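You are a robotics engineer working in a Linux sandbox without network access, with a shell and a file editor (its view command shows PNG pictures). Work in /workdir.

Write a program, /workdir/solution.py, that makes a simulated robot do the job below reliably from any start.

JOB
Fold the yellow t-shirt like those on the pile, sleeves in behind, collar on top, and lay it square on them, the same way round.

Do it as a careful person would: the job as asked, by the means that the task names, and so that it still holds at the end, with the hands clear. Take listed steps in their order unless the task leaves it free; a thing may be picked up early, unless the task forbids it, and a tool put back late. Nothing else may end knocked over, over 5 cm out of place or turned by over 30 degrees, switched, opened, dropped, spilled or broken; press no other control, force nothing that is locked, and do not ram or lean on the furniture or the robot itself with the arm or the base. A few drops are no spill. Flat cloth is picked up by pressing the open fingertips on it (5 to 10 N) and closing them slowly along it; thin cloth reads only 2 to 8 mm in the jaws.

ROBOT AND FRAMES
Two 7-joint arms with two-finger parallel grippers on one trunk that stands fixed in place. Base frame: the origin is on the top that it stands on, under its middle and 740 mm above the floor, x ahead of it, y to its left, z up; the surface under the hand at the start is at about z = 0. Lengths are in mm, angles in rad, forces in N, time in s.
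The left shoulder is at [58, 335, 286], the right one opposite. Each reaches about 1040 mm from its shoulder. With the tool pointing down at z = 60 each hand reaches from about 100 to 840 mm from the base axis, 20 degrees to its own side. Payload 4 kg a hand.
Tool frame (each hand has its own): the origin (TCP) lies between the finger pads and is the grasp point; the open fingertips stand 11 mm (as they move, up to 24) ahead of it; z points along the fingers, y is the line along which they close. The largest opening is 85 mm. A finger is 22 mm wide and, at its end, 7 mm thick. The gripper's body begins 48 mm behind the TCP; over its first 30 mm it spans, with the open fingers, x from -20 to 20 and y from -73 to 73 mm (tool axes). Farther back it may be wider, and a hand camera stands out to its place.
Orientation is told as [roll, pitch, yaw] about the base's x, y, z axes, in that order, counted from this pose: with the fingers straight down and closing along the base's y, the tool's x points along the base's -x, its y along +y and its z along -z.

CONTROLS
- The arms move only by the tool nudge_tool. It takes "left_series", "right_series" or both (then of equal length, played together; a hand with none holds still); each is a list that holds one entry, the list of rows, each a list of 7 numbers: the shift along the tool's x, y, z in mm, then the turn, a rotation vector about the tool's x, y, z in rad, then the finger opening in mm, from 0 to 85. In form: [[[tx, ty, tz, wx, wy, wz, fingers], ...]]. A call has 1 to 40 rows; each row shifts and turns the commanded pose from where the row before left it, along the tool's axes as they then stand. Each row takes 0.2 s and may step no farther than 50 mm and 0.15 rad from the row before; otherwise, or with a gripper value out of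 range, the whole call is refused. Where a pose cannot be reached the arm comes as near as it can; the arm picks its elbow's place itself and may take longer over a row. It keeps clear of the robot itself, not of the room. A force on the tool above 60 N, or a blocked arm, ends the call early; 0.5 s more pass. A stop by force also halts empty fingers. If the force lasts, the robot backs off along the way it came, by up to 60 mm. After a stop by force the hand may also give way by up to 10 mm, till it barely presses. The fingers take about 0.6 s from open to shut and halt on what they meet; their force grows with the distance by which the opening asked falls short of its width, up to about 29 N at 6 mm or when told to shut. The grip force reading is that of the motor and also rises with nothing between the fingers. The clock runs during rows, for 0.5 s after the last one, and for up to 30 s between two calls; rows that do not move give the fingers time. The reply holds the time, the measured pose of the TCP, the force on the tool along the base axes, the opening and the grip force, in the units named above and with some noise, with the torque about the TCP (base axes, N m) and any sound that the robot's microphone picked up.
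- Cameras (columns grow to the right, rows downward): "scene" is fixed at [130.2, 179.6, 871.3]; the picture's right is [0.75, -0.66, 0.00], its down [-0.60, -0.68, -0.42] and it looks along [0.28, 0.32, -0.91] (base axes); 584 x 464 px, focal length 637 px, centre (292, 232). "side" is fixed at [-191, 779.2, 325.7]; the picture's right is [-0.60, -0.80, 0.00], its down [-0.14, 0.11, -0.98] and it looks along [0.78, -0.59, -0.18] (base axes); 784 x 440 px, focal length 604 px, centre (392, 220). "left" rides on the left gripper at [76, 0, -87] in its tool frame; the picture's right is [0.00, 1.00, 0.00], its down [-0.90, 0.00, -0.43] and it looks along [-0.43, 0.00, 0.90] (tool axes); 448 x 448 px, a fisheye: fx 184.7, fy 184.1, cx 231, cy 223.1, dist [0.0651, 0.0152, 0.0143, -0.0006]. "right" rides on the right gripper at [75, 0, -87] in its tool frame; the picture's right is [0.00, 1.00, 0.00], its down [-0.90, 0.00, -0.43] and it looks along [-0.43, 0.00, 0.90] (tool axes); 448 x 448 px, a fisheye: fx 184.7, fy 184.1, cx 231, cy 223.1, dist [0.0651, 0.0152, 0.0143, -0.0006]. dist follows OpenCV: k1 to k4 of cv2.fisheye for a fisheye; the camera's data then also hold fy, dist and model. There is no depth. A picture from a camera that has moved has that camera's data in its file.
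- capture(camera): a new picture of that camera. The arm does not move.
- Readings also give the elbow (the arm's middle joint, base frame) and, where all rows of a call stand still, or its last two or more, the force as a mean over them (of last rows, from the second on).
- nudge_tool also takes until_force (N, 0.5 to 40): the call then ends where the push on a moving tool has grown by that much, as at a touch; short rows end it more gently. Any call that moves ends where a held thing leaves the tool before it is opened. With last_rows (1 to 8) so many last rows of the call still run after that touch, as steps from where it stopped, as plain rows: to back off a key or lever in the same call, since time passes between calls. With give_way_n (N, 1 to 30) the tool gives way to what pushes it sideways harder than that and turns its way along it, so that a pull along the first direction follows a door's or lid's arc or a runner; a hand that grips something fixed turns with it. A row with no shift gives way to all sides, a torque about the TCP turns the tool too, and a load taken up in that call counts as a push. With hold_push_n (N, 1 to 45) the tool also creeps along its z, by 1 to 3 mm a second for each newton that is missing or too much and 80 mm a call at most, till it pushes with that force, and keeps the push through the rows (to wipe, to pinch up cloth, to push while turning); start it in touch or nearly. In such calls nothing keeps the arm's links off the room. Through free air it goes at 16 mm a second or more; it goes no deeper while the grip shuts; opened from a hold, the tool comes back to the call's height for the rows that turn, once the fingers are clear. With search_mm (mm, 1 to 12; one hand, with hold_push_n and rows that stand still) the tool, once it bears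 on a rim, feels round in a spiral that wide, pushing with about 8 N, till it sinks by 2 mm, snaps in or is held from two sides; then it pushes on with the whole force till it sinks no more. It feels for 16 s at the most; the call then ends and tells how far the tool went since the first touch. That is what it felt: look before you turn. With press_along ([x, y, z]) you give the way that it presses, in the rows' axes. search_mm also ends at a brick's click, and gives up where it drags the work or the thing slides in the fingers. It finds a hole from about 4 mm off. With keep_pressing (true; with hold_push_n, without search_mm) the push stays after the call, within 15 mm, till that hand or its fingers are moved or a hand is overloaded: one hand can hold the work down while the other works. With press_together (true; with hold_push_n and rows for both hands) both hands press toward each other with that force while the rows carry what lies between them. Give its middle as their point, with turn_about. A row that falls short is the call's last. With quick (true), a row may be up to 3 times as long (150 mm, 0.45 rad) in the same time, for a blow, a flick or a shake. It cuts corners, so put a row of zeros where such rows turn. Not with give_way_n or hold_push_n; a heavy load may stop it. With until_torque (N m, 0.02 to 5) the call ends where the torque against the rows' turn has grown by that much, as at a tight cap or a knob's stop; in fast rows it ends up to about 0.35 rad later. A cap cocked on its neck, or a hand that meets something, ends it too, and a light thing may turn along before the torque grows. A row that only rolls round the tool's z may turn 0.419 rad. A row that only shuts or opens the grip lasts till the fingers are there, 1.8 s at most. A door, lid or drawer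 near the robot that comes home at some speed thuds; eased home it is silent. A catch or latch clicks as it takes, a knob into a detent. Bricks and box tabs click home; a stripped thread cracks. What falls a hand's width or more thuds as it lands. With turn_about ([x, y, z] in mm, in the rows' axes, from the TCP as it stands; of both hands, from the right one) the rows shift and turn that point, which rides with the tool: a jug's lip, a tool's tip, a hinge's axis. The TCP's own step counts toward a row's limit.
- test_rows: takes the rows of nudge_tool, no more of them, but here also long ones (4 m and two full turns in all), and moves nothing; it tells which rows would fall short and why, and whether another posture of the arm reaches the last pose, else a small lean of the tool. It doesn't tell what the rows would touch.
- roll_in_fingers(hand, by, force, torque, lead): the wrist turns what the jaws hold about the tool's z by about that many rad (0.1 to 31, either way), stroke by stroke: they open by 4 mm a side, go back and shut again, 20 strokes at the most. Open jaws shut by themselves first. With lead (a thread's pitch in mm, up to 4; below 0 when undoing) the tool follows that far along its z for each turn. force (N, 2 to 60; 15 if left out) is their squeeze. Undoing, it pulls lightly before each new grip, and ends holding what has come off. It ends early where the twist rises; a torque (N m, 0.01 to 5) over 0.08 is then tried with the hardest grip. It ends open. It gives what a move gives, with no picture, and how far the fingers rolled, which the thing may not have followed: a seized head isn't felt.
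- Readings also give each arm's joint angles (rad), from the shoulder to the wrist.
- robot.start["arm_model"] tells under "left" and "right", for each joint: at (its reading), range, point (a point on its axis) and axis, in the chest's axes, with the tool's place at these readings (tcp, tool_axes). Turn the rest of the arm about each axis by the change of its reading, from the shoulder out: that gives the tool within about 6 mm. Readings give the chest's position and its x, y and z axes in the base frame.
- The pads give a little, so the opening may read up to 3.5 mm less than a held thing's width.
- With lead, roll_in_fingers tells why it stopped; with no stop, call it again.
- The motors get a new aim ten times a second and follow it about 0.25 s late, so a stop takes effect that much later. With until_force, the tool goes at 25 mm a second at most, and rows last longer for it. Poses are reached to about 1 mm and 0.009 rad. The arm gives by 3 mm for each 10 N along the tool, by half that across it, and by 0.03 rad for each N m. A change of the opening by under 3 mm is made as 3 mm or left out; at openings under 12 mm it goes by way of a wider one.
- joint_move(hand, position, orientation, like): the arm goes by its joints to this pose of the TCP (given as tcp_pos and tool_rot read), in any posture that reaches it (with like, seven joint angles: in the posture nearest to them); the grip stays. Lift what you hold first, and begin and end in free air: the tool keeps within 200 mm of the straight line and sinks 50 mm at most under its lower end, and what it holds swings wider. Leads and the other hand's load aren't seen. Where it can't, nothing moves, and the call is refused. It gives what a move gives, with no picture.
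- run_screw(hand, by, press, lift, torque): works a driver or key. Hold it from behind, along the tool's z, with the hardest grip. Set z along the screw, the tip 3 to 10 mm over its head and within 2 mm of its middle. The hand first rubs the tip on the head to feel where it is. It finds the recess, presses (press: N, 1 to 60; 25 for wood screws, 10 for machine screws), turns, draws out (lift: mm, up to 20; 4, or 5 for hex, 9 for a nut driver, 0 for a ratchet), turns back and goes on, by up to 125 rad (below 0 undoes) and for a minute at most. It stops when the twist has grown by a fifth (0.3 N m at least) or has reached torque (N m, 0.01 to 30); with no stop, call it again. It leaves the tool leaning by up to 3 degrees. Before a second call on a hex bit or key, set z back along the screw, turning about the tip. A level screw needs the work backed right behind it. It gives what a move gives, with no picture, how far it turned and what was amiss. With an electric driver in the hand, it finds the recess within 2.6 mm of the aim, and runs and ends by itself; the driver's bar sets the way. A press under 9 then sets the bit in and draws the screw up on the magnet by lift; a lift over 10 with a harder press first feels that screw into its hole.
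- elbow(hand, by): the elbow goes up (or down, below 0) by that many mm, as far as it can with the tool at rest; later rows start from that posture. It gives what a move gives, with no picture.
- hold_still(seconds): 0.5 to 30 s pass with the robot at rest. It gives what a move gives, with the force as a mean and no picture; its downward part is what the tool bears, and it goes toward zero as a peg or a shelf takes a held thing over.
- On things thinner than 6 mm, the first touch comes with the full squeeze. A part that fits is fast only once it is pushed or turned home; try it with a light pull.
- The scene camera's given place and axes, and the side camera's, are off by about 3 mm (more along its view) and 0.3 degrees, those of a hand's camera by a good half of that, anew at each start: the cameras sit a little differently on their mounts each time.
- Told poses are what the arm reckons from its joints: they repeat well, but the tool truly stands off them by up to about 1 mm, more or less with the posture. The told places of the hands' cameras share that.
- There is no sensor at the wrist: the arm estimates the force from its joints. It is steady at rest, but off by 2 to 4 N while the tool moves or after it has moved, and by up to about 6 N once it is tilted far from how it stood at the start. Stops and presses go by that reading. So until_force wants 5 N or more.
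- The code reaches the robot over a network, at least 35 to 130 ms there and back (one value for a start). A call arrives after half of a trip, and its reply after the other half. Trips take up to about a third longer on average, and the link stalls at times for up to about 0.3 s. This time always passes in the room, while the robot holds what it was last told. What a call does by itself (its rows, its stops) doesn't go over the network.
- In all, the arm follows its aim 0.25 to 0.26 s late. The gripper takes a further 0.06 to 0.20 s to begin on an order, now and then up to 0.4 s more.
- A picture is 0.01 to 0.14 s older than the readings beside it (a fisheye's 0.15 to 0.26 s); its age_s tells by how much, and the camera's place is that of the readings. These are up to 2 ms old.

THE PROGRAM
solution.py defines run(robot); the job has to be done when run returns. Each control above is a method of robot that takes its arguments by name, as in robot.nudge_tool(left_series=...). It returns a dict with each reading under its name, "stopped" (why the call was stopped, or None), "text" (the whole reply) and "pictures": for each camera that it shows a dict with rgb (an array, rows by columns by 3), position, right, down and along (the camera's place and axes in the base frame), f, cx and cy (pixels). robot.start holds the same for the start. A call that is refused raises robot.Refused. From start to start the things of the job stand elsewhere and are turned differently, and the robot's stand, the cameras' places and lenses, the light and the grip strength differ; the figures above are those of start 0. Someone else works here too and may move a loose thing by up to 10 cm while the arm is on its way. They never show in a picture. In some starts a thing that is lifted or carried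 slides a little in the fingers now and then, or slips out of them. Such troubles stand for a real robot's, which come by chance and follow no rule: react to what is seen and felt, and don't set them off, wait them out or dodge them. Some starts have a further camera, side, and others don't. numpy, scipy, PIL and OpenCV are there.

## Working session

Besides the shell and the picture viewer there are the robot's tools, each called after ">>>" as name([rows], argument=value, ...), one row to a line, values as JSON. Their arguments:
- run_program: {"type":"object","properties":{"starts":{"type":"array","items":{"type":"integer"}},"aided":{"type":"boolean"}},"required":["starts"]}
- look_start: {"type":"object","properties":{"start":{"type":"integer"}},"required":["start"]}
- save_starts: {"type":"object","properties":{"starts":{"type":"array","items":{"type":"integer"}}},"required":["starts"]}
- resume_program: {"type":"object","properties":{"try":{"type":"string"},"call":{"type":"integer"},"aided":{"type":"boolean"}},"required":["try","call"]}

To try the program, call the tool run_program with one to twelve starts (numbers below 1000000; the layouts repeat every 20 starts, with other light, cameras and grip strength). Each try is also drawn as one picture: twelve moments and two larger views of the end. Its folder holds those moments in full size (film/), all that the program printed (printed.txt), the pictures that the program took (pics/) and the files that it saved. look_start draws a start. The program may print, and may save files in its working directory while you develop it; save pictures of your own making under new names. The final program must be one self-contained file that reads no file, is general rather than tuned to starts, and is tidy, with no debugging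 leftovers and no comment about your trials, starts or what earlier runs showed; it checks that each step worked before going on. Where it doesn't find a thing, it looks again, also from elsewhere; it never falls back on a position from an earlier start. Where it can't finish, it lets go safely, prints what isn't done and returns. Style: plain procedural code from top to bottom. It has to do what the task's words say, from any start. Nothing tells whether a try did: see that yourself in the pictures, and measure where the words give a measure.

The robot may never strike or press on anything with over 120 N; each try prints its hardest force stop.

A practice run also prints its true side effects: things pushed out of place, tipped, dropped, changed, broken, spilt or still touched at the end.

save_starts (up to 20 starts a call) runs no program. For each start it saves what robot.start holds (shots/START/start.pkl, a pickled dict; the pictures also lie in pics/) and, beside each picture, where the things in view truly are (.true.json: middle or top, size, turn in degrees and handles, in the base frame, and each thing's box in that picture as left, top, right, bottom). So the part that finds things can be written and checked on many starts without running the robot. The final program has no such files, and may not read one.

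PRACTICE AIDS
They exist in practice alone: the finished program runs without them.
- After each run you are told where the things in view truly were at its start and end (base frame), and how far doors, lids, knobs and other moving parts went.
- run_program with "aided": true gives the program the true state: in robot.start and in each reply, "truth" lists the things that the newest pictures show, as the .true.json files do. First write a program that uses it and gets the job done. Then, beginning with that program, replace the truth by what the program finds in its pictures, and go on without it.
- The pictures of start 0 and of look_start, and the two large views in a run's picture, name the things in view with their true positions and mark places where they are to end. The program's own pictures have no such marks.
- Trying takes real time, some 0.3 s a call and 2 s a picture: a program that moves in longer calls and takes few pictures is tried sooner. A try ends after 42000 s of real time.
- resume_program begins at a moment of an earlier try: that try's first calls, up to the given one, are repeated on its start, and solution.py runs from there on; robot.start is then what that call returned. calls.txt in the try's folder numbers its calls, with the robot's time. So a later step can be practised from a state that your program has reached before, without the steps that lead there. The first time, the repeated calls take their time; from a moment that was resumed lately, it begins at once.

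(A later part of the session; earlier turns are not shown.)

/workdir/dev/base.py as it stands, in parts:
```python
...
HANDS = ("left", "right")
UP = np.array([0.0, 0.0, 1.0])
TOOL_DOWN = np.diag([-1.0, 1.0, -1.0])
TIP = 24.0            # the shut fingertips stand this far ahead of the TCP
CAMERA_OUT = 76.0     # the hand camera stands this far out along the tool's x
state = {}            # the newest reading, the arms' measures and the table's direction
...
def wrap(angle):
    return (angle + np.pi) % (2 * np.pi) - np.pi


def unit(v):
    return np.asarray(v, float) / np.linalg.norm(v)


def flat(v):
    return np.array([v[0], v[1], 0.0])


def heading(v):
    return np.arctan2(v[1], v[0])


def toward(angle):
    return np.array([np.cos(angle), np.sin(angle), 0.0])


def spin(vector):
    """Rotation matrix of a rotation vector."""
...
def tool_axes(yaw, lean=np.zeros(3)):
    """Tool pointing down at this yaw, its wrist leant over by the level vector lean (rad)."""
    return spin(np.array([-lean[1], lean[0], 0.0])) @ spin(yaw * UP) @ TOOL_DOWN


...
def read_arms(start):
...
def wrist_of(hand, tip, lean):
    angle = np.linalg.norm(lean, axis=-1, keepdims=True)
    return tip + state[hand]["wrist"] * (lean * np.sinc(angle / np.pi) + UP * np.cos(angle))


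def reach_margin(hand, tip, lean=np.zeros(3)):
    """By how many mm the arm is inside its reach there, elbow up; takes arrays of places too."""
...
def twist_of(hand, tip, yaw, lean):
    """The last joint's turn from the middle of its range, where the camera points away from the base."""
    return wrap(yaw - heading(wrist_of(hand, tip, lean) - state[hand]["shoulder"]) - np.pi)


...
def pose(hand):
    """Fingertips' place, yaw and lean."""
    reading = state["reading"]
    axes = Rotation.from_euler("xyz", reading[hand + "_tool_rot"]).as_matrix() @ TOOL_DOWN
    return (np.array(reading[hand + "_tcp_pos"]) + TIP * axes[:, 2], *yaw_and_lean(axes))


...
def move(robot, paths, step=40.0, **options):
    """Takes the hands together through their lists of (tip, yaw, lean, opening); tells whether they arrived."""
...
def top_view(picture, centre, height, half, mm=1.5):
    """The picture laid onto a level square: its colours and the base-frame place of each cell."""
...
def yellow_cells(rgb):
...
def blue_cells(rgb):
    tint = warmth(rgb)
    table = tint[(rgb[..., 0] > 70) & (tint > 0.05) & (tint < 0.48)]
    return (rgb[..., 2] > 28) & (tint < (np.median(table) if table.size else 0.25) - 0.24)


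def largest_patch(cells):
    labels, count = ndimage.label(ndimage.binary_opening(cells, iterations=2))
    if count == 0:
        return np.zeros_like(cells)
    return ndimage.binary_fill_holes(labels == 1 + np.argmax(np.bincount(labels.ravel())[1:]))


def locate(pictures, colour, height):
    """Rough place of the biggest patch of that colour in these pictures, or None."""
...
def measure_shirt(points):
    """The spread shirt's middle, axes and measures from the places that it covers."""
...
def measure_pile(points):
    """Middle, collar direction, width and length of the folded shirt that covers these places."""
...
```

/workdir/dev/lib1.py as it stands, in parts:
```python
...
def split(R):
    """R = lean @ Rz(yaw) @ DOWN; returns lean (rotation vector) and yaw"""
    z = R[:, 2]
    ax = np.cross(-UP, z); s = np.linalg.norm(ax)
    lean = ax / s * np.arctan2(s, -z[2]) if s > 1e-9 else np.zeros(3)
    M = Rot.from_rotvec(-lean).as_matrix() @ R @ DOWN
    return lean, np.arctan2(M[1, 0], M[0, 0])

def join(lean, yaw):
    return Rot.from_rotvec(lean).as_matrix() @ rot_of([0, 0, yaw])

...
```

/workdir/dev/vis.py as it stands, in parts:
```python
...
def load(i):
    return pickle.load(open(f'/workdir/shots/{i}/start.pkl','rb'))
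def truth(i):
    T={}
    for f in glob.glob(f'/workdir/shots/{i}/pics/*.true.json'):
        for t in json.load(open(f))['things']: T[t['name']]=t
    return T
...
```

```bash
cd /workdir/dev; python3 - <<'E'
s=open('base.py').read()
s=s.replace('''    """Tool pointing down at this yaw, its wrist leant over by the level vector lean (rad)."""
    return spin(np.array([-lean[1], lean[0], 0.0])) @ spin(yaw * UP) @ TOOL_DOWN''','''    """Tool pointing down, its camera toward yaw, its wrist leant over by the level vector lean (rad)."""
    return spin(np.array([-lean[1], lean[0], 0.0])) @ spin((yaw + np.pi) * UP) @ TOOL_DOWN''')
s=s.replace('''state[hand]["shoulder"]) - np.pi)''','''state[hand]["shoulder"]))''')
open('base.py','w').write(s)
E
cat > steps.py <<'E'


# ---------------------------------------------------------------- looking

UPRIGHT = np.zeros(3)
CLOTH_TOP = 4.0
PILE_TOP = 40.0


def picture_from(robot, camera):
    return robot.capture(camera=camera)["pictures"][camera]


def lookout(hand, place, height=400.0):
    """A hand pose with its camera over this place."""
    out = unit(flat(place - state[hand]["shoulder"]))
    best = None
    for swing, back in itertools.product((0.0, 0.8, -0.8, 1.6, -1.6), (0.0, 0.15, 0.3, -0.15)):
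        yaw, lean = heading(out) + swing, -back * out
        axes = tool_axes(yaw, lean)
        tip = flat(place) + height * UP - 0.5 * height * back * out - axes @ (CAMERA_OUT, 0, -87 - TIP)
        merit = min(reach_margin(hand, tip, lean), 25) - 10 * abs(back) - 2 * abs(swing)
        if best is None or merit > best[0]:
            best = (merit, (tip, yaw, lean, 85.0))
    return best[1]


def rest_pose(hand):
    """Up and out of the other hand's way."""
    shoulder = state[hand]["shoulder"]
    out = state["rest"][hand]
    return flat(shoulder) + 380 * out + 300 * UP, heading(out), UPRIGHT, 85.0


def shirt_points(robot, hand, place, height=CLOTH_TOP):
    rgb, places = top_view(picture_from(robot, hand), place, height, 340)
    return places[largest_patch(yellow_cells(rgb))]


def look_at_shirt(robot, place, height=CLOTH_TOP):
    near, far = state["near"], state["far"]
    move(robot, {near: [lookout(near, place)], far: [rest_pose(far)]})
    robot.hold_still(seconds=0.5)
    return shirt_points(robot, near, place, height)


def look_at_pile(robot, place):
    far = state["far"]
    move(robot, {far: [lookout(far, place, 330)]})
    rgb, places = top_view(picture_from(robot, far), place, PILE_TOP - 5, 220, 1.0)
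    return measure_pile(places[largest_patch(blue_cells(rgb))])


# ---------------------------------------------------------------- planning

def room_margin(places, pile):
    """How far cloth at these places stays from the pile, the robot's feet and the table's edges."""
    offset = places - pile["middle"]
    gap = np.hypot(np.maximum(np.abs(offset @ pile["right"]) - pile["width"] / 2, 0),
                   np.maximum(np.abs(offset @ pile["up"]) - pile["length"] / 2, 0)) - 25
    feet = [np.linalg.norm((places - foot)[..., :2], axis=-1) - 60
            for foot in (np.zeros(3), state["left"]["shoulder"], state["right"]["shoulder"])]
    across = places @ state["across"]
    return np.minimum.reduce([gap, *feet, across - state["table"][0], state["table"][1] - across])


def crease_points(shirt, width):
    """The two pinch points on the fold line that is nearer the robot, by hand, and the way to the body."""
    side = np.sign(-shirt["middle"] @ shirt["right"])
    shoulder = shirt["y"][np.abs(np.abs(shirt["x"]) - width / 2) < 4].max()
    line = shirt["middle"] + side * width / 2 * shirt["right"]
    ends = [line + (shoulder - 18) * shirt["up"], line + (shirt["hem"] + 13) * shirt["up"]]
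    ends.sort(key=lambda p: p @ state["across"])
    return {state["near"]: ends[0], state["far"]: ends[1]}, -side * shirt["right"]


def plan_slide(shirt, pile, width):
    """The shortest shift that puts both pinch points in reach; None if they are already."""
    ends, _ = crease_points(shirt, width)
    ticks = np.arange(-320, 321, 8.0)
    shifts = np.array([(x, y, 0) for x in ticks for y in ticks])
    reach = np.minimum.reduce([reach_margin(hand, ends[hand] + shifts + z * UP) for hand in HANDS for z in (0, 50)])
    if reach[len(shifts) // 2] > 5:
        return None
    corners = [(x * shirt["half"], shirt["hem"]) for x in (-1, 1)] + [(x * shirt["span"], 70) for x in (-1, 1)]
    room = np.minimum.reduce([room_margin(shirt["middle"] + x * shirt["right"] + y * shirt["up"] + shifts, pile)
                              for x, y in corners])
    merit = np.minimum(np.minimum(reach, room + 20), 18) - 0.02 * np.linalg.norm(shifts, axis=1)
    return shifts[np.argmax(merit)]


def plan_spread(shirt, pile, width):
    """Where the first fold line is to lie (its middle) and the way that the hands go to lay the shirt there."""
    near, far = state["near"], state["far"]
    ends, inward = crease_points(shirt, width)
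    middle = (ends[near] + ends[far]) / 2
    gap = np.linalg.norm(ends[near] - ends[far]) / 2
    neck_way = np.sign((ends[near] - ends[far]) @ shirt["up"])
    origin = (shirt["middle"] - middle) @ shirt["up"]
    spots = np.array([a * state["along"] + b * state["across"]
                      for a in np.arange(350, 720, 10.0) for b in np.arange(50, 330, 10.0)])
    best = None
    for slant in np.radians(np.arange(-10, 46, 5)):
        line = np.cos(slant) * state["along"] - np.sin(slant) * state["across"]
        way = np.sin(slant) * state["along"] + np.cos(slant) * state["across"]

        def at(depth, y):
            return spots - depth * way + neck_way * (origin + y) * line

        hang = width / 2 + shirt["span"]
        hem_hand, sleeve_hand = (far, near) if neck_way > 0 else (near, far)
        reach = []
        for hand, along in ((near, gap), (far, -gap)):
            reach += [reach_margin(hand, spots + along * line + 14 * UP, 0.5 * way),
                      reach_margin(hand, spots + along * line + 20 * way + 60 * UP, 0.5 * way),
                      reach_margin(hand, spots + along * line - hang * way + (hang + 10) * UP)]
        for z in (0, 60):
            reach += [reach_margin(hem_hand, at(width / 2 + shirt["half"] - 15, shirt["hem"] + 18) + z * UP),
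                      reach_margin(sleeve_hand, at(hang - 15, 75) + z * UP),
                      reach_margin(sleeve_hand, at(60, 75) + z * UP, 0.5 * way),
                      reach_margin(near, at(width / 2, shirt["hem"]) + z * UP),
                      reach_margin(near, at(width / 2, shirt["neck"]) + z * UP)]
        rim = [(d, y) for d in np.linspace(-10, width / 2 + shirt["half"], 6) for y in (shirt["hem"], shirt["neck"])]
        room = [room_margin(at(d, y), pile) for d, y in rim + [(hang, 80), (hang - 40, 10)]]
        wall = state["table"][1] + 110 - np.maximum(*[wrist_of(far, spots + s * gap * line, 0.5 * way) @ state["across"]
                                                      for s in (-1, 1)]) - 70
        merit = np.minimum.reduce([*reach, *room, wall])
        if best is None or merit.max() > best[0]:
            best = (merit.max(), spots[np.argmax(merit)], way, line, np.degrees(slant))
    print('spread', best[0], best[1] @ state['along'], best[1] @ state['across'], best[4])
    return best[1:4]


# ---------------------------------------------------------------- handling cloth

def pinch(robot, grips, push=7.0):
    """grips: for each hand (place, yaw, opening, shift); the hand shifts so while its fingers shut."""
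    move(robot, {hand: [(place + 50 * UP, yaw, UPRIGHT, opening), (place + 5 * UP, yaw, UPRIGHT, opening)]
                 for hand, (place, yaw, opening, _) in grips.items()})
    series = {}
    for hand, (_, yaw, opening, shift) in grips.items():
        step = tool_axes(yaw).T @ shift / 8
        rows = [[0, 0, 0, 0, 0, 0, opening]] * 3
        rows += [[*step, 0, 0, 0, opening * (1 - k / 8)] for k in range(1, 9)] + [[0, 0, 0, 0, 0, 0, 0]] * 2
        series[hand + "_series"] = [[[float(n) for n in row] for row in rows]]
    keep(robot.nudge_tool(**series, hold_push_n=push))


def let_go(robot, hands, opening=24.0):
    paths = {}
    for hand in hands:
        tip, yaw, lean = pose(hand)
        back = -tool_axes(yaw, lean)[:, 2]
        paths[hand] = [(tip + 0.5 * back, yaw, lean, opening), (tip + back, yaw, lean, opening),
                       (tip + 2 * back, yaw, lean, opening), (tip + 25 * back, yaw, lean, opening),
                       (tip + 40 * back + 25 * UP, yaw, lean * 0.7, opening),
                       (tip + 40 * back + 70 * UP - 80 * lean, yaw, UPRIGHT, opening)]
    move(robot, paths, step=30)


def slide(robot, shirt, shift):
    near = state["near"]
    way = unit(shift)
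    place = shirt["middle"] + 85 * way
    yaw = heading(way)
    if abs(twist_of(near, place + shift / 2, yaw, UPRIGHT)) > np.pi / 2:
        yaw += np.pi
    move(robot, {near: [(place + 80 * UP, yaw, UPRIGHT, 85), (place - 6 * UP, yaw, UPRIGHT, 85)]})
    step = tool_axes(yaw).T @ shift
    count = int(np.ceil(np.linalg.norm(shift) / 12))
    rows = [[0, 0, 0, 0, 0, 0, 85]] * 3 + [[*map(float, step / count), 0, 0, 0, 85]] * count
    keep(robot.nudge_tool(**{near + "_series": [rows]}, hold_push_n=5))
    move(robot, {near: [(pose(near)[0] + 80 * UP, yaw, UPRIGHT, 85)]})


def turn_over(robot, shirt, pile, width):
    near, far = state["near"], state["far"]
    ends, inward = crease_points(shirt, width)
    spot, way, line = plan_spread(shirt, pile, width)
    old_line = unit(ends[near] - ends[far])
    gap = np.linalg.norm(ends[near] - ends[far]) / 2
    yaw = heading(old_line)
    move(robot, {near: [(ends[near] + 150 * UP, yaw, UPRIGHT, 36)]})
    move(robot, {far: [(ends[far] + 120 * UP - 60 * inward, yaw, UPRIGHT, 36)]})
    pinch(robot, {hand: (ends[hand], yaw, 36, 1.0 * old_line * (1 if hand == near else -1)) for hand in HANDS})
    middle = (ends[near] + ends[far]) / 2
    turn = wrap(heading(line) - yaw)
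    hang = width / 2 + shirt["span"] - 15
    hover = spot - (hang + 25) * way

    def both(keys):
        return {hand: [(mid + sign * gap * toward(yaw + f * turn) + z * UP, yaw + f * turn, lean * way, 0)
                       for mid, z, f, lean in keys] for hand, sign in ((near, 1), (far, -1))}

    def between(f):
        return middle + (hover - middle) * f

    move(robot, both([(middle - 10 * inward, 50, 0, 0), (middle - 50 * inward, 150, 0.05, 0)]), step=28)
    dbg(robot, 'lifted')
    middle = middle - 50 * inward
    move(robot, both([(between(0.2), 230, 0.2, 0), (between(0.5), hang + 15, 0.5, 0), (between(0.75), hang + 25, 0.75, 0),
                      (hover, hang + 25, 1, 0), (hover, hang + 25, 1, 0), (hover, hang + 25, 1, 0)]), step=28)
    dbg(robot, 'hang')
    move(robot, both([(hover + 25 * way, hang, 1, 0), (spot - 130 * way, 140, 1, 0.15), (spot - 40 * way, 45, 1, 0.45),
                      (spot, 14, 1, 0.5)]), step=25)
    dbg(robot, 'laid')
    let_go(robot, HANDS)
    return spot, way, line * np.sign(old_line @ shirt["up"])


def straight_edge(points, along, out, low, high):
    """Fits the patch's edge toward out, between two marks along it: a place on it and its direction."""
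    u, v = points @ along, points @ out
    marks = np.arange(low, high, 6.0)
    rim = np.array([(m, v[np.abs(u - m) < 3].max()) for m in marks if np.any(np.abs(u - m) < 3)])
    slopes = (rim[len(rim) // 2:, 1][:len(rim) // 2] - rim[:len(rim) // 2, 1]) / (rim[len(rim) // 2, 0] - rim[0, 0])
    slope = np.median(slopes)
    return np.median(rim[:, 1] - slope * rim[:, 0]) * out, unit(along + slope * out)


def fold_side(robot, points, way, up, width):
    near, far = state["near"], state["far"]
    y = points @ up
    edge, up = straight_edge(points, up, way, y.min() + 20, y.max() - 60)
    way = unit(way - (way @ up) * up)
    depth, y = (edge - points) @ way, (points - edge) @ up
    hem = np.percentile(y[depth > 150], 0.2)
    side = np.percentile(depth[(y > hem + 5) & (y < hem + 35)], 99.5)
    cuff = depth > depth.max() - 20
    print('second side', side, depth.max(), y[cuff].mean() - hem, y.max() - hem)
    line = up * np.sign(up @ state["along"])
    hem_hand, sleeve_hand = (far, near) if up @ line > 0 else (near, far)
    bite, opening = 22.0, 32.0
    holds = {hem_hand: (side - bite, hem + 18), sleeve_hand: (depth.max() - bite - 4, y[cuff].mean())}
    yaw = heading(line)
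    spots = {hand: edge - (d + opening / 2) * way + at * up for hand, (d, at) in holds.items()}
    move(robot, {near: [(spots[near] + 150 * UP, yaw, UPRIGHT, opening)]})
    move(robot, {far: [(spots[far] + 120 * UP, yaw, UPRIGHT, opening)]})
    pinch(robot, {hand: (spots[hand], yaw, opening, (opening / 2 - 2) * way) for hand in HANDS})
    dbg(robot, 'pinched')
    paths = {}
    for hand, (d, at) in holds.items():
        radius = d - width + 4
        paths[hand] = [(edge - (width - 4 + radius * np.cos(a)) * way + at * up
                        + (0.85 * radius * np.sin(a) + 22 * min(1, a / 2)) * UP, yaw, 0.5 * way * a / np.pi, 0)
                       for a in np.linspace(0, np.pi, 13)[1:]]
    move(robot, paths, step=30)
    dbg(robot, 'folded')
    let_go(robot, HANDS)
    return edge - width / 2 * way + (hem + 170) * up, up


def measure_strip(points, up):
    right = np.cross(up, UP)
    y = points @ up
    margin = 0.12 * (y.max() - y.min())
    sides = [straight_edge(points, up, s * right, y.min() + margin, y.max() - 1.5 * margin) for s in (-1, 1)]
    up = unit(sides[0][1] + sides[1][1])
    right = np.cross(up, UP)
    middle = points.mean(0)
    offsets = [(place + ((middle - place) @ along) * along - middle) @ right for place, along in sides]
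    middle = middle + np.mean(offsets) * right
    x, y = (points - middle) @ right, (points - middle) @ up
    low, high = np.percentile(y[np.abs(x) < 15], (0.2, 99.8))
    return dict(middle=middle, up=up, right=right, width=offsets[1] - offsets[0], low=low, high=high,
                top=y.max(), bottom=y.min(), wide=x.max() - x.min())


def fold_hem(robot, strip):
    near = state["near"]
    up, middle = strip["up"], strip["middle"]
    bite, opening = 24.0, 34.0
    start, end = strip["low"] + bite, strip["high"] - bite - 5
    yaw = min((heading(up) + s * np.pi / 2 for s in (-1, 1)), key=lambda a: abs(twist_of(near, middle, a, UPRIGHT)))
    spot = middle + (start - opening / 2) * up
    move(robot, {near: [(spot + 120 * UP, yaw, UPRIGHT, opening)]})
    pinch(robot, {near: (spot, yaw, opening, (opening / 2 - 2) * up)})
    dbg(robot, 'hem pinched')
    radius = (end - start) / 2
    keys = [(middle + (start + radius * (1 - np.cos(a))) * up + (0.75 * radius * np.sin(a) + 30 * min(1, a / 2)) * UP,
             yaw, 0.45 * up * a / np.pi, 0) for a in np.linspace(0, np.pi, 17)[1:]]
    move(robot, {near: keys[:8]}, step=30)
    dbg(robot, 'hem up')
    move(robot, {near: keys[8:]}, step=30)
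    dbg(robot, 'hem over')
    let_go(robot, [near])
    return middle + (strip["high"] - 85) * up


def carry(robot, bundle, pile):
    up = bundle["up"]
    bite, opening = 34.0, 50.0
    spot = bundle["middle"] + (bundle["high"] - bite + opening / 2) * up
    goal = pile["middle"] + (pile["length"] / 2 - bite) * pile["up"]
    hand = max(HANDS, key=lambda h: min(reach_margin(h, spot + 60 * UP), reach_margin(h, goal + 50 * UP)))
    other = state["near"] if hand == state["far"] else state["far"]
    print('carry with', hand)
    yaw = min((heading(up) + s * np.pi / 2 for s in (-1, 1)), key=lambda a: abs(twist_of(hand, spot, a, UPRIGHT)))
    turn = wrap(heading(-pile["up"]) - heading(up))
    move(robot, {other: [rest_pose(other)]})
    move(robot, {hand: [(spot + 120 * UP, yaw, UPRIGHT, opening)]})
    pinch(robot, {hand: (spot, yaw, opening, -(opening / 2 - 3) * up)}, push=8)
    dbg(robot, 'bundle pinched')
    hang = bundle["high"] - bundle["low"] - bite
    tip = flat(pose(hand)[0])
    move(robot, {hand: [(tip - 10 * up + 50 * UP, yaw, UPRIGHT, 0), (tip - 70 * up + 130 * UP, yaw, UPRIGHT, 0),
                        (tip - 110 * up + (hang + 70) * UP, yaw, UPRIGHT, 0)]}, step=25)
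    dbg(robot, 'bundle hangs')
    hover = goal - hang * pile["up"]
    move(robot, {hand: [(hover + (hang + PILE_TOP + 30) * UP, yaw + turn, UPRIGHT, 0)]}, step=25)
    dbg(robot, 'over pile')
    keys = [(hover + hang * np.sin(a) * pile["up"] + (PILE_TOP + hang * np.cos(a) * 0.85 + 20) * UP, yaw + turn, UPRIGHT, 0)
            for a in np.linspace(0.15, np.pi / 2, 9)]
    move(robot, {hand: keys}, step=25)
    dbg(robot, 'on pile')
    let_go(robot, [hand], 50)


def run(robot):
    keep(robot.start)
    read_arms(robot.start)
    pictures = [robot.start["pictures"][name] for name in ("scene", "left", "right")]
    place, pile_place = locate(pictures, yellow_cells, CLOTH_TOP), locate(pictures, blue_cells, PILE_TOP)
    sign = np.sign(place[1])
    state["near"], state["far"] = HANDS if sign > 0 else HANDS[::-1]
    state["along"], state["across"] = unit((1, sign, 0)), unit((1, -sign, 0))
    state["table"] = (-237, 322)
    state["rest"] = {state["near"]: state["along"], state["far"]: state["along"]}
    pile = look_at_pile(robot, pile_place)
    print('pile', pile)
    width = pile["width"] + 6
    for _ in range(3):
        shirt = measure_shirt(look_at_shirt(robot, place))
        print('shirt', {k: v for k, v in shirt.items() if k not in 'xy'})
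        shift = plan_slide(shirt, pile, width)
        print('shift', shift)
        if shift is None:
            break
        slide(robot, shirt, shift)
        place = shirt["middle"] + shift
    spot, way, up = turn_over(robot, shirt, pile, width)
    points = look_at_shirt(robot, spot - 120 * way)
    dbg(robot, 'LOOK1')
    place, up = fold_side(robot, points, way, up, width)
    strip = measure_strip(look_at_shirt(robot, place, 10), up)
    dbg(robot, 'LOOK2')
    print('strip', strip)
    place = fold_hem(robot, strip)
    bundle = measure_strip(look_at_shirt(robot, place, 18), strip["up"])
    dbg(robot, 'LOOK3')
    print('bundle', bundle)
    carry(robot, bundle, pile)
    move(robot, {state["near"]: [rest_pose(state["near"])]})
    move(robot, {state["far"]: [lookout(state["far"], pile["middle"], 330)]})
    dbg(robot, 'END')
E
cat > wrap.py <<'E'


import time as _time, sys as _sys
_T = [_time.time()]
_keep = keep
def keep(reply):
    _keep(reply)
    r = reply
    f = _sys._getframe(1); names = []
    while f and len(names) < 3 and f.f_code.co_name != '<module>':
        names.append(f.f_code.co_name); f = f.f_back
    out = f"[{r['time_s']:.1f}] {'<'.join(names)} real {_time.time()-_T[0]:.0f}"
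    for h in HANDS:
        p, y, l = pose(h)
        out += f" | {h[0]} {np.round(p).astype(int).tolist()} y{y:.2f} l{np.linalg.norm(l):.2f} Fz{r[h+'_ft_force'][2]} w{r[h+'_grip_width']} g{r[h+'_grip_force']} q7={r[h+'_joint angles'][6]:.1f}"
    for l in r['text'].split('\n'):
        if not l.startswith(('left_', 'right_', 'chest', 'time_s')) and 'joints allow' not in l: out += '\n    !! ' + l
    print(out)
    return reply

def dbg(robot, tag):
    n = []
    for c in ('side', 'left', 'right'):
        try:
            r = robot.capture(camera=c)
        except robot.Refused:
            pass
    print('#', tag, [{k: v for k, v in t.items() if k in ('top_z', 'own_corners', 'neck', 'centre')} for t in r.get('truth', []) if 'yellow' in t['name']])
E
cat > t_plan.py <<'E'
exec(open('base.py').read()+open('steps.py').read())
import vis, time
s=vis.load(11); read_arms(s)
rgb,pl=top_view(s['pictures']['left'],(372,-219),3,330); sh0=measure_shirt(pl[largest_patch(yellow_cells(rgb))])
for i in range(20):
    s=vis.load(i); T=vis.truth(i); t=time.time()
    Y=T['yellow t-shirt']; c=flat(Y['centre']); u=unit(flat(Y['neck'])-c)
    shirt=dict(sh0,middle=c,up=u,right=np.cross(u,UP))
    B=T.get('folded blue t-shirt',dict(centre=[109,145],yaw=125)); pu=toward(np.radians(B['yaw']+90))
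    pile=dict(middle=flat(B['centre']),up=pu,right=np.cross(pu,UP),width=153,length=166)
    sign=np.sign(c[1]); state["near"], state["far"] = HANDS if sign > 0 else HANDS[::-1]
    state["along"], state["across"] = unit((1, sign, 0)), unit((1, -sign, 0)); state["table"] = (-237, 322)
    sh=plan_slide(shirt,pile,159)
    if sh is not None: shirt['middle']=c+sh
    ends,_=crease_points(shirt,159)
    print(i,'shift',None if sh is None else (round(sh@state['along']),round(sh@state['across'])),[round(float(reach_margin(h,ends[h]))) for h in (state['near'],state['far'])],end=' ')
    plan_spread(shirt,pile,159)
print(time.time()-t)
E
python3 t_plan.py
```

```text
0 shift (-51, 62) [19, 26] spread 7.237401993558308 579.9999999999999 150.0 20.0
1 shift (0, 158) [24, 25] spread 20.31671996346455 559.9999999999999 140.0 20.0
2 shift (23, 11) [21, 24] spread 20.72539467184869 549.9999999999999 80.0 25.0
3 shift (-45, 0) [31, 26] spread 20.571554876410943 569.9999999999999 130.0 25.0
4 shift (17, 6) [18, 25] spread 23.37881999895842 549.9999999999999 130.0 20.0
5 shift (-17, 40) [21, 23] spread -0.6641207171846872 589.9999999999999 149.99999999999994 20.0
6 shift None [21, 87] spread 23.378819998958306 549.9999999999999 130.0 20.0
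7 shift (-28, 175) [18, 27] spread 29.255938250505466 539.9999999999999 130.0 20.0
8 shift (-23, 0) [40, 24] spread -3.868505726855304 589.9999999999999 160.0 20.0
9 shift (-40, 187) [22, 28] spread 20.31671996346455 559.9999999999999 140.0 20.0
10 shift None [6, 95] spread 30.316719963464607 539.9999999999999 130.0 20.0
11 shift (119, 6) [18, 110] spread 23.378819998958306 549.9999999999999 130.0 20.0
12 shift None [29, 31] spread 9.218322960389742 569.9999999999999 130.0 20.0
13 shift (11, 11) [20, 85] spread 23.37881999895842 549.9999999999999 130.0 20.0
14 shift (-153, 17) [20, 85] spread 23.378819998958306 549.9999999999999 130.0 20.0
15 shift None [9, 84] spread 23.378819998958306 549.9999999999999 130.0 20.0
16 shift (6, 175) [21, 24] spread 23.413050940279845 549.9999999999999 130.0 20.0
17 shift (23, 0) [22, 25] spread 26.594837954966238 549.9999999999999 100.0 25.0
18 shift (-45, 0) [71, 24] spread 19.464240915497243 569.9999999999999 120.0 25.0
19 shift (-28, 96) [21, 24] spread -4.582610501239159 589.9999999999999 140.0 20.0
0.0870366096496582
```

```bash
cd /workdir; cat dev/base.py
```

```text
import itertools

import cv2
import numpy as np
from scipy import ndimage
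from scipy.spatial.transform import Rotation

HANDS = ("left", "right")
UP = np.array([0.0, 0.0, 1.0])
TOOL_DOWN = np.diag([-1.0, 1.0, -1.0])
TIP = 24.0            # the shut fingertips stand this far ahead of the TCP
CAMERA_OUT = 76.0     # the hand camera stands this far out along the tool's x

state = {}            # the newest reading, the arms' measures and the table's direction


class Unfinished(Exception):
    """The job cannot be carried on."""


# ---------------------------------------------------------------- geometry

def wrap(angle):
    return (angle + np.pi) % (2 * np.pi) - np.pi


def unit(v):
    return np.asarray(v, float) / np.linalg.norm(v)


def flat(v):
    return np.array([v[0], v[1], 0.0])


def heading(v):
    return np.arctan2(v[1], v[0])


def toward(angle):
    return np.array([np.cos(angle), np.sin(angle), 0.0])


def spin(vector):
    """Rotation matrix of a rotation vector."""
    angle = np.linalg.norm(vector)
    if angle < 1e-9:
        return np.eye(3)
    x, y, z = vector / angle
    k = np.array([[0, -z, y], [z, 0, -x], [-y, x, 0]])
    return np.eye(3) + np.sin(angle) * k + (1 - np.cos(angle)) * k @ k


def tool_axes(yaw, lean=np.zeros(3)):
    """Tool pointing down, its camera toward yaw, its wrist leant over by the level vector lean (rad)."""
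    return spin(np.array([-lean[1], lean[0], 0.0])) @ spin((yaw + np.pi) * UP) @ TOOL_DOWN


def yaw_and_lean(axes):
    back = -axes[:, 2]
    side = np.hypot(back[0], back[1])
    lean = flat(back) / max(side, 1e-9) * np.arctan2(side, back[2])
    upright = tool_axes(0.0, lean).T @ axes
    return -np.arctan2(upright[1, 0], upright[0, 0]), lean


# ---------------------------------------------------------------- reach

def read_arms(start):
    for hand in HANDS:
        model = start["arm_model"][hand]
        points = np.array(model["point"]) + start["chest position"]
        tcp = np.array(model["tcp"]) + start["chest position"]
        upper = np.linalg.norm(points[3] - points[1])
        fore = np.linalg.norm(points[5] - points[3])
        bend = model["range"][3][1]
        state[hand] = dict(shoulder=np.array([*points[0][:2], points[1][2]]), upper=upper, fore=fore,
                           wrist=np.linalg.norm(tcp - points[5]) + TIP, bow=model["range"][5][1],
                           shortest=np.sqrt(upper ** 2 + fore ** 2 + 2 * upper * fore * np.cos(bend)),
                           sense=model["axis"][6][2] / -model["tool_axes"][2][2])


def wrist_of(hand, tip, lean):
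    angle = np.linalg.norm(lean, axis=-1, keepdims=True)
    return tip + state[hand]["wrist"] * (lean * np.sinc(angle / np.pi) + UP * np.cos(angle))


def reach_margin(hand, tip, lean=np.zeros(3)):
    """By how many mm the arm is inside its reach there, elbow up; takes arrays of places too."""
    arm = state[hand]
    wrist = wrist_of(hand, tip, lean)
    span = wrist - arm["shoulder"]
    length = np.linalg.norm(span, axis=-1, keepdims=True)
    along = span / length
    rise = UP - along * along[..., 2:]
    rise = rise / np.linalg.norm(rise, axis=-1, keepdims=True)
    cos = np.clip((arm["upper"] ** 2 + length ** 2 - arm["fore"] ** 2) / (2 * arm["upper"] * length), -1, 1)
    elbow = arm["shoulder"] + arm["upper"] * (cos * along + np.sqrt(1 - cos ** 2) * rise)
    bow = np.arccos(np.clip(np.sum((wrist - elbow) * (tip - wrist), -1) / arm["fore"] / arm["wrist"], -1, 1))
    length = length[..., 0]
    return np.minimum.reduce([length - arm["shortest"], arm["upper"] + arm["fore"] - length,
                              200 * (arm["bow"] - bow)])


def twist_of(hand, tip, yaw, lean):
    """The last joint's turn from the middle of its range, where the camera points away from the base."""
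    return wrap(yaw - heading(wrist_of(hand, tip, lean) - state[hand]["shoulder"]))


# ---------------------------------------------------------------- moving

def keep(reply):
    state["reading"] = reply
    return reply


def pose(hand):
    """Fingertips' place, yaw and lean."""
    reading = state["reading"]
    axes = Rotation.from_euler("xyz", reading[hand + "_tool_rot"]).as_matrix() @ TOOL_DOWN
    return (np.array(reading[hand + "_tcp_pos"]) + TIP * axes[:, 2], *yaw_and_lean(axes))


def rows_for(hand, steps):
    tip, yaw, lean = pose(hand)
    axes = tool_axes(yaw, lean)
    tcp = tip - TIP * axes[:, 2]
    rows = []
    for tip, yaw, lean, opening in steps:
        next_axes = tool_axes(yaw, lean)
        next_tcp = tip - TIP * next_axes[:, 2]
        turn = Rotation.from_matrix(axes.T @ next_axes).as_rotvec()
        rows.append([float(n) for n in (*axes.T @ (next_tcp - tcp), *turn, opening)])
        tcp, axes = next_tcp, next_axes
    return rows


def move(robot, paths, step=40.0, **options):
    """Takes the hands together through their lists of (tip, yaw, lean, opening); tells whether they arrived."""
    steps = {hand: [] for hand in paths}
    last = {hand: pose(hand) for hand in paths}
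    twist = {hand: state["reading"][hand + "_joint angles"][6] * state[hand]["sense"] for hand in paths}
    for keys in zip(*paths.values()):
        legs, count = {}, 1
        for hand, (tip, yaw, lean, opening) in zip(paths, keys):
            tip0, yaw0, lean0 = last[hand]
            turn = wrap(yaw - yaw0)
            swing = wrap(twist_of(hand, tip, yaw, lean) - twist_of(hand, *last[hand]) - turn)
            if abs(twist[hand] + turn + swing) > np.pi:
                turn -= 2 * np.pi * np.sign(twist[hand] + turn + swing)
            twist[hand] += turn + swing
            legs[hand] = (tip - tip0, turn, lean - lean0, opening)
            count = max(count, int(np.ceil(max(np.linalg.norm(tip - tip0) / step,
                                               (abs(turn) + np.linalg.norm(lean - lean0)) / 0.135))))
        for hand, (shift, turn, tilt, opening) in legs.items():
            tip0, yaw0, lean0 = last[hand]
            steps[hand] += [(tip0 + shift * f, yaw0 + turn * f, lean0 + tilt * f, opening)
                            for f in np.arange(1, count + 1) / count]
            last[hand] = steps[hand][-1][:3]
    for first in range(0, len(steps[hand]), 36):
        series = {hand + "_series": [rows_for(hand, steps[hand][first:first + 36])] for hand in paths}
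        reply = keep(robot.nudge_tool(**series, **options))
        if reply["stopped"] or any(np.linalg.norm(pose(hand)[0] - steps[hand][first:first + 36][-1][0]) > 7
                                   for hand in paths):
            return False
    return True


# ---------------------------------------------------------------- seeing

def pixel_of(picture, points):
    offset = points - np.asarray(picture["position"])
    x, y, z = (offset @ np.asarray(picture[axis]) for axis in ("right", "down", "along"))
    if picture.get("model") == "fisheye":
        radius = np.maximum(np.hypot(x, y), 1e-6)
        angle = np.arctan2(radius, z)
        scale = angle * (1 + sum(k * angle ** (2 * i + 2) for i, k in enumerate(picture["dist"]))) / radius
        seen = angle < 1.1
    else:
        scale, seen = 1 / np.maximum(z, 1), z > 1
    column = picture["cx"] + picture["f"] * x * scale
    row = picture["cy"] + picture.get("fy", picture["f"]) * y * scale
    return np.where(seen, column, -9).astype(np.float32), np.where(seen, row, -9).astype(np.float32)


def top_view(picture, centre, height, half, mm=1.5):
    """The picture laid onto a level square: its colours and the base-frame place of each cell."""
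    ticks = np.arange(-half, half + mm / 2, mm)
    xs, ys = np.meshgrid(centre[0] + ticks, centre[1] + ticks)
    places = np.dstack([xs, ys, np.full_like(xs, height)])
    rgb = cv2.remap(np.ascontiguousarray(picture["rgb"]), *pixel_of(picture, places), cv2.INTER_LINEAR)
    return cv2.GaussianBlur(rgb.astype(np.float32), (0, 0), 0.8), places * (1, 1, 0)


def warmth(rgb):
    return (rgb[..., 0] - rgb[..., 2]) / (np.maximum(rgb[..., 0], rgb[..., 2]) + 5)


def yellow_cells(rgb):
    tint = warmth(rgb)
    lit = (rgb[..., 0] > 30) & (rgb[..., 1] > 0.5 * rgb[..., 0])
    cloth, table = tint[lit & (tint > 0.55)], tint[lit & (tint > 0.05) & (tint < 0.48)]
    if cloth.size < 50 or table.size < 50:
        return lit & (tint > 0.55)
    return lit & (tint > max(0.5, (np.median(cloth) + np.median(table)) / 2))


def blue_cells(rgb):
    tint = warmth(rgb)
    table = tint[(rgb[..., 0] > 70) & (tint > 0.05) & (tint < 0.48)]
    return (rgb[..., 2] > 28) & (tint < (np.median(table) if table.size else 0.25) - 0.24)


def largest_patch(cells):
    labels, count = ndimage.label(ndimage.binary_opening(cells, iterations=2))
    if count == 0:
        return np.zeros_like(cells)
    return ndimage.binary_fill_holes(labels == 1 + np.argmax(np.bincount(labels.ravel())[1:]))


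def locate(pictures, colour, height):
    """Rough place of the biggest patch of that colour in these pictures, or None."""
    cells = False
    for picture in pictures:
        rgb, places = top_view(picture, (400, 0), height, 900, 5.0)
        cells = cells | colour(rgb) & (np.abs(places[..., 0] - 400) < 550)
    patch = largest_patch(cells)
    return places[patch].mean(0) if patch.sum() * 25 > 4000 else None


def mirror_axis(points, angles):
    """Of these directions through the points' middle, the one that mirrors them best, and how well."""
    middle = points.mean(0)
    cells = np.round((points - middle)[:, :2] / 2).astype(int)
    size = np.abs(cells).max() * 2
    grid = np.zeros((2 * size + 1, 2 * size + 1), np.float32)
    grid[cells[:, 0] + size, cells[:, 1] + size] = 1
    sample = (points - middle)[::7]
    scores = []
    for angle in angles:
        axis = toward(angle)
        image = (2 * np.outer(sample @ axis, axis) - sample)[:, :2] / 2 + size
        scores.append(ndimage.map_coordinates(grid, image.T, order=1).mean())
    return angles[int(np.argmax(scores))], max(scores)


def measure_shirt(points):
    """The spread shirt's middle, axes and measures from the places that it covers."""
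    angle, _ = mirror_axis(points, np.radians(np.arange(0, 180, 3.0)))
    angle, evenness = mirror_axis(points, angle + np.radians(np.arange(-3, 3.1, 0.3)))
    middle, up = points.mean(0), toward(angle)
    x, y = (points - middle) @ np.cross(up, UP), (points - middle) @ up
    if y[np.abs(x) > 0.85 * np.abs(x).max()].mean() < 0:
        up, x, y = -up, -x, -y
    hem = np.percentile(y[np.abs(x) < 60], 0.2)
    body = (y > hem + 15) & (y < hem + 120)
    return dict(middle=middle, up=up, right=np.cross(up, UP), evenness=evenness, hem=hem,
                neck=np.percentile(y[np.abs(x) < 15], 99.8), half=np.percentile(np.abs(x[body]), 99.7),
                span=np.percentile(np.abs(x), 99.97), x=x, y=y)


def measure_pile(points):
    """Middle, collar direction, width and length of the folded shirt that covers these places."""
    outline = points[:, :2].astype(np.float32)
    angle = np.radians(cv2.minAreaRect(outline)[2])
    middle = points.mean(0)
    dents = []
    for quarter in range(4):
        up = toward(angle + quarter * np.pi / 2)
        x, y = (points - middle) @ np.cross(up, UP), (points - middle) @ up
        tops = [y[np.abs(x - at) < 6].max() for at in (-42, 0, 42)]
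        dents.append((tops[0] + tops[2]) / 2 - tops[1])
    angle += int(np.argmax(dents)) * np.pi / 2
    angle, _ = mirror_axis(points, angle + np.radians(np.arange(-10, 10.1, 0.5)))
    up = toward(angle)
    right = np.cross(up, UP)
    (x0, x1), (y0, y1) = (np.percentile(points @ axis, (0.1, 99.9)) for axis in (right, up))
    return dict(middle=right * (x0 + x1) / 2 + up * (y0 + y1) / 2, up=up, right=right,
                width=x1 - x0, length=y1 - y0, dent=np.diff(np.sort(dents))[-1])
```

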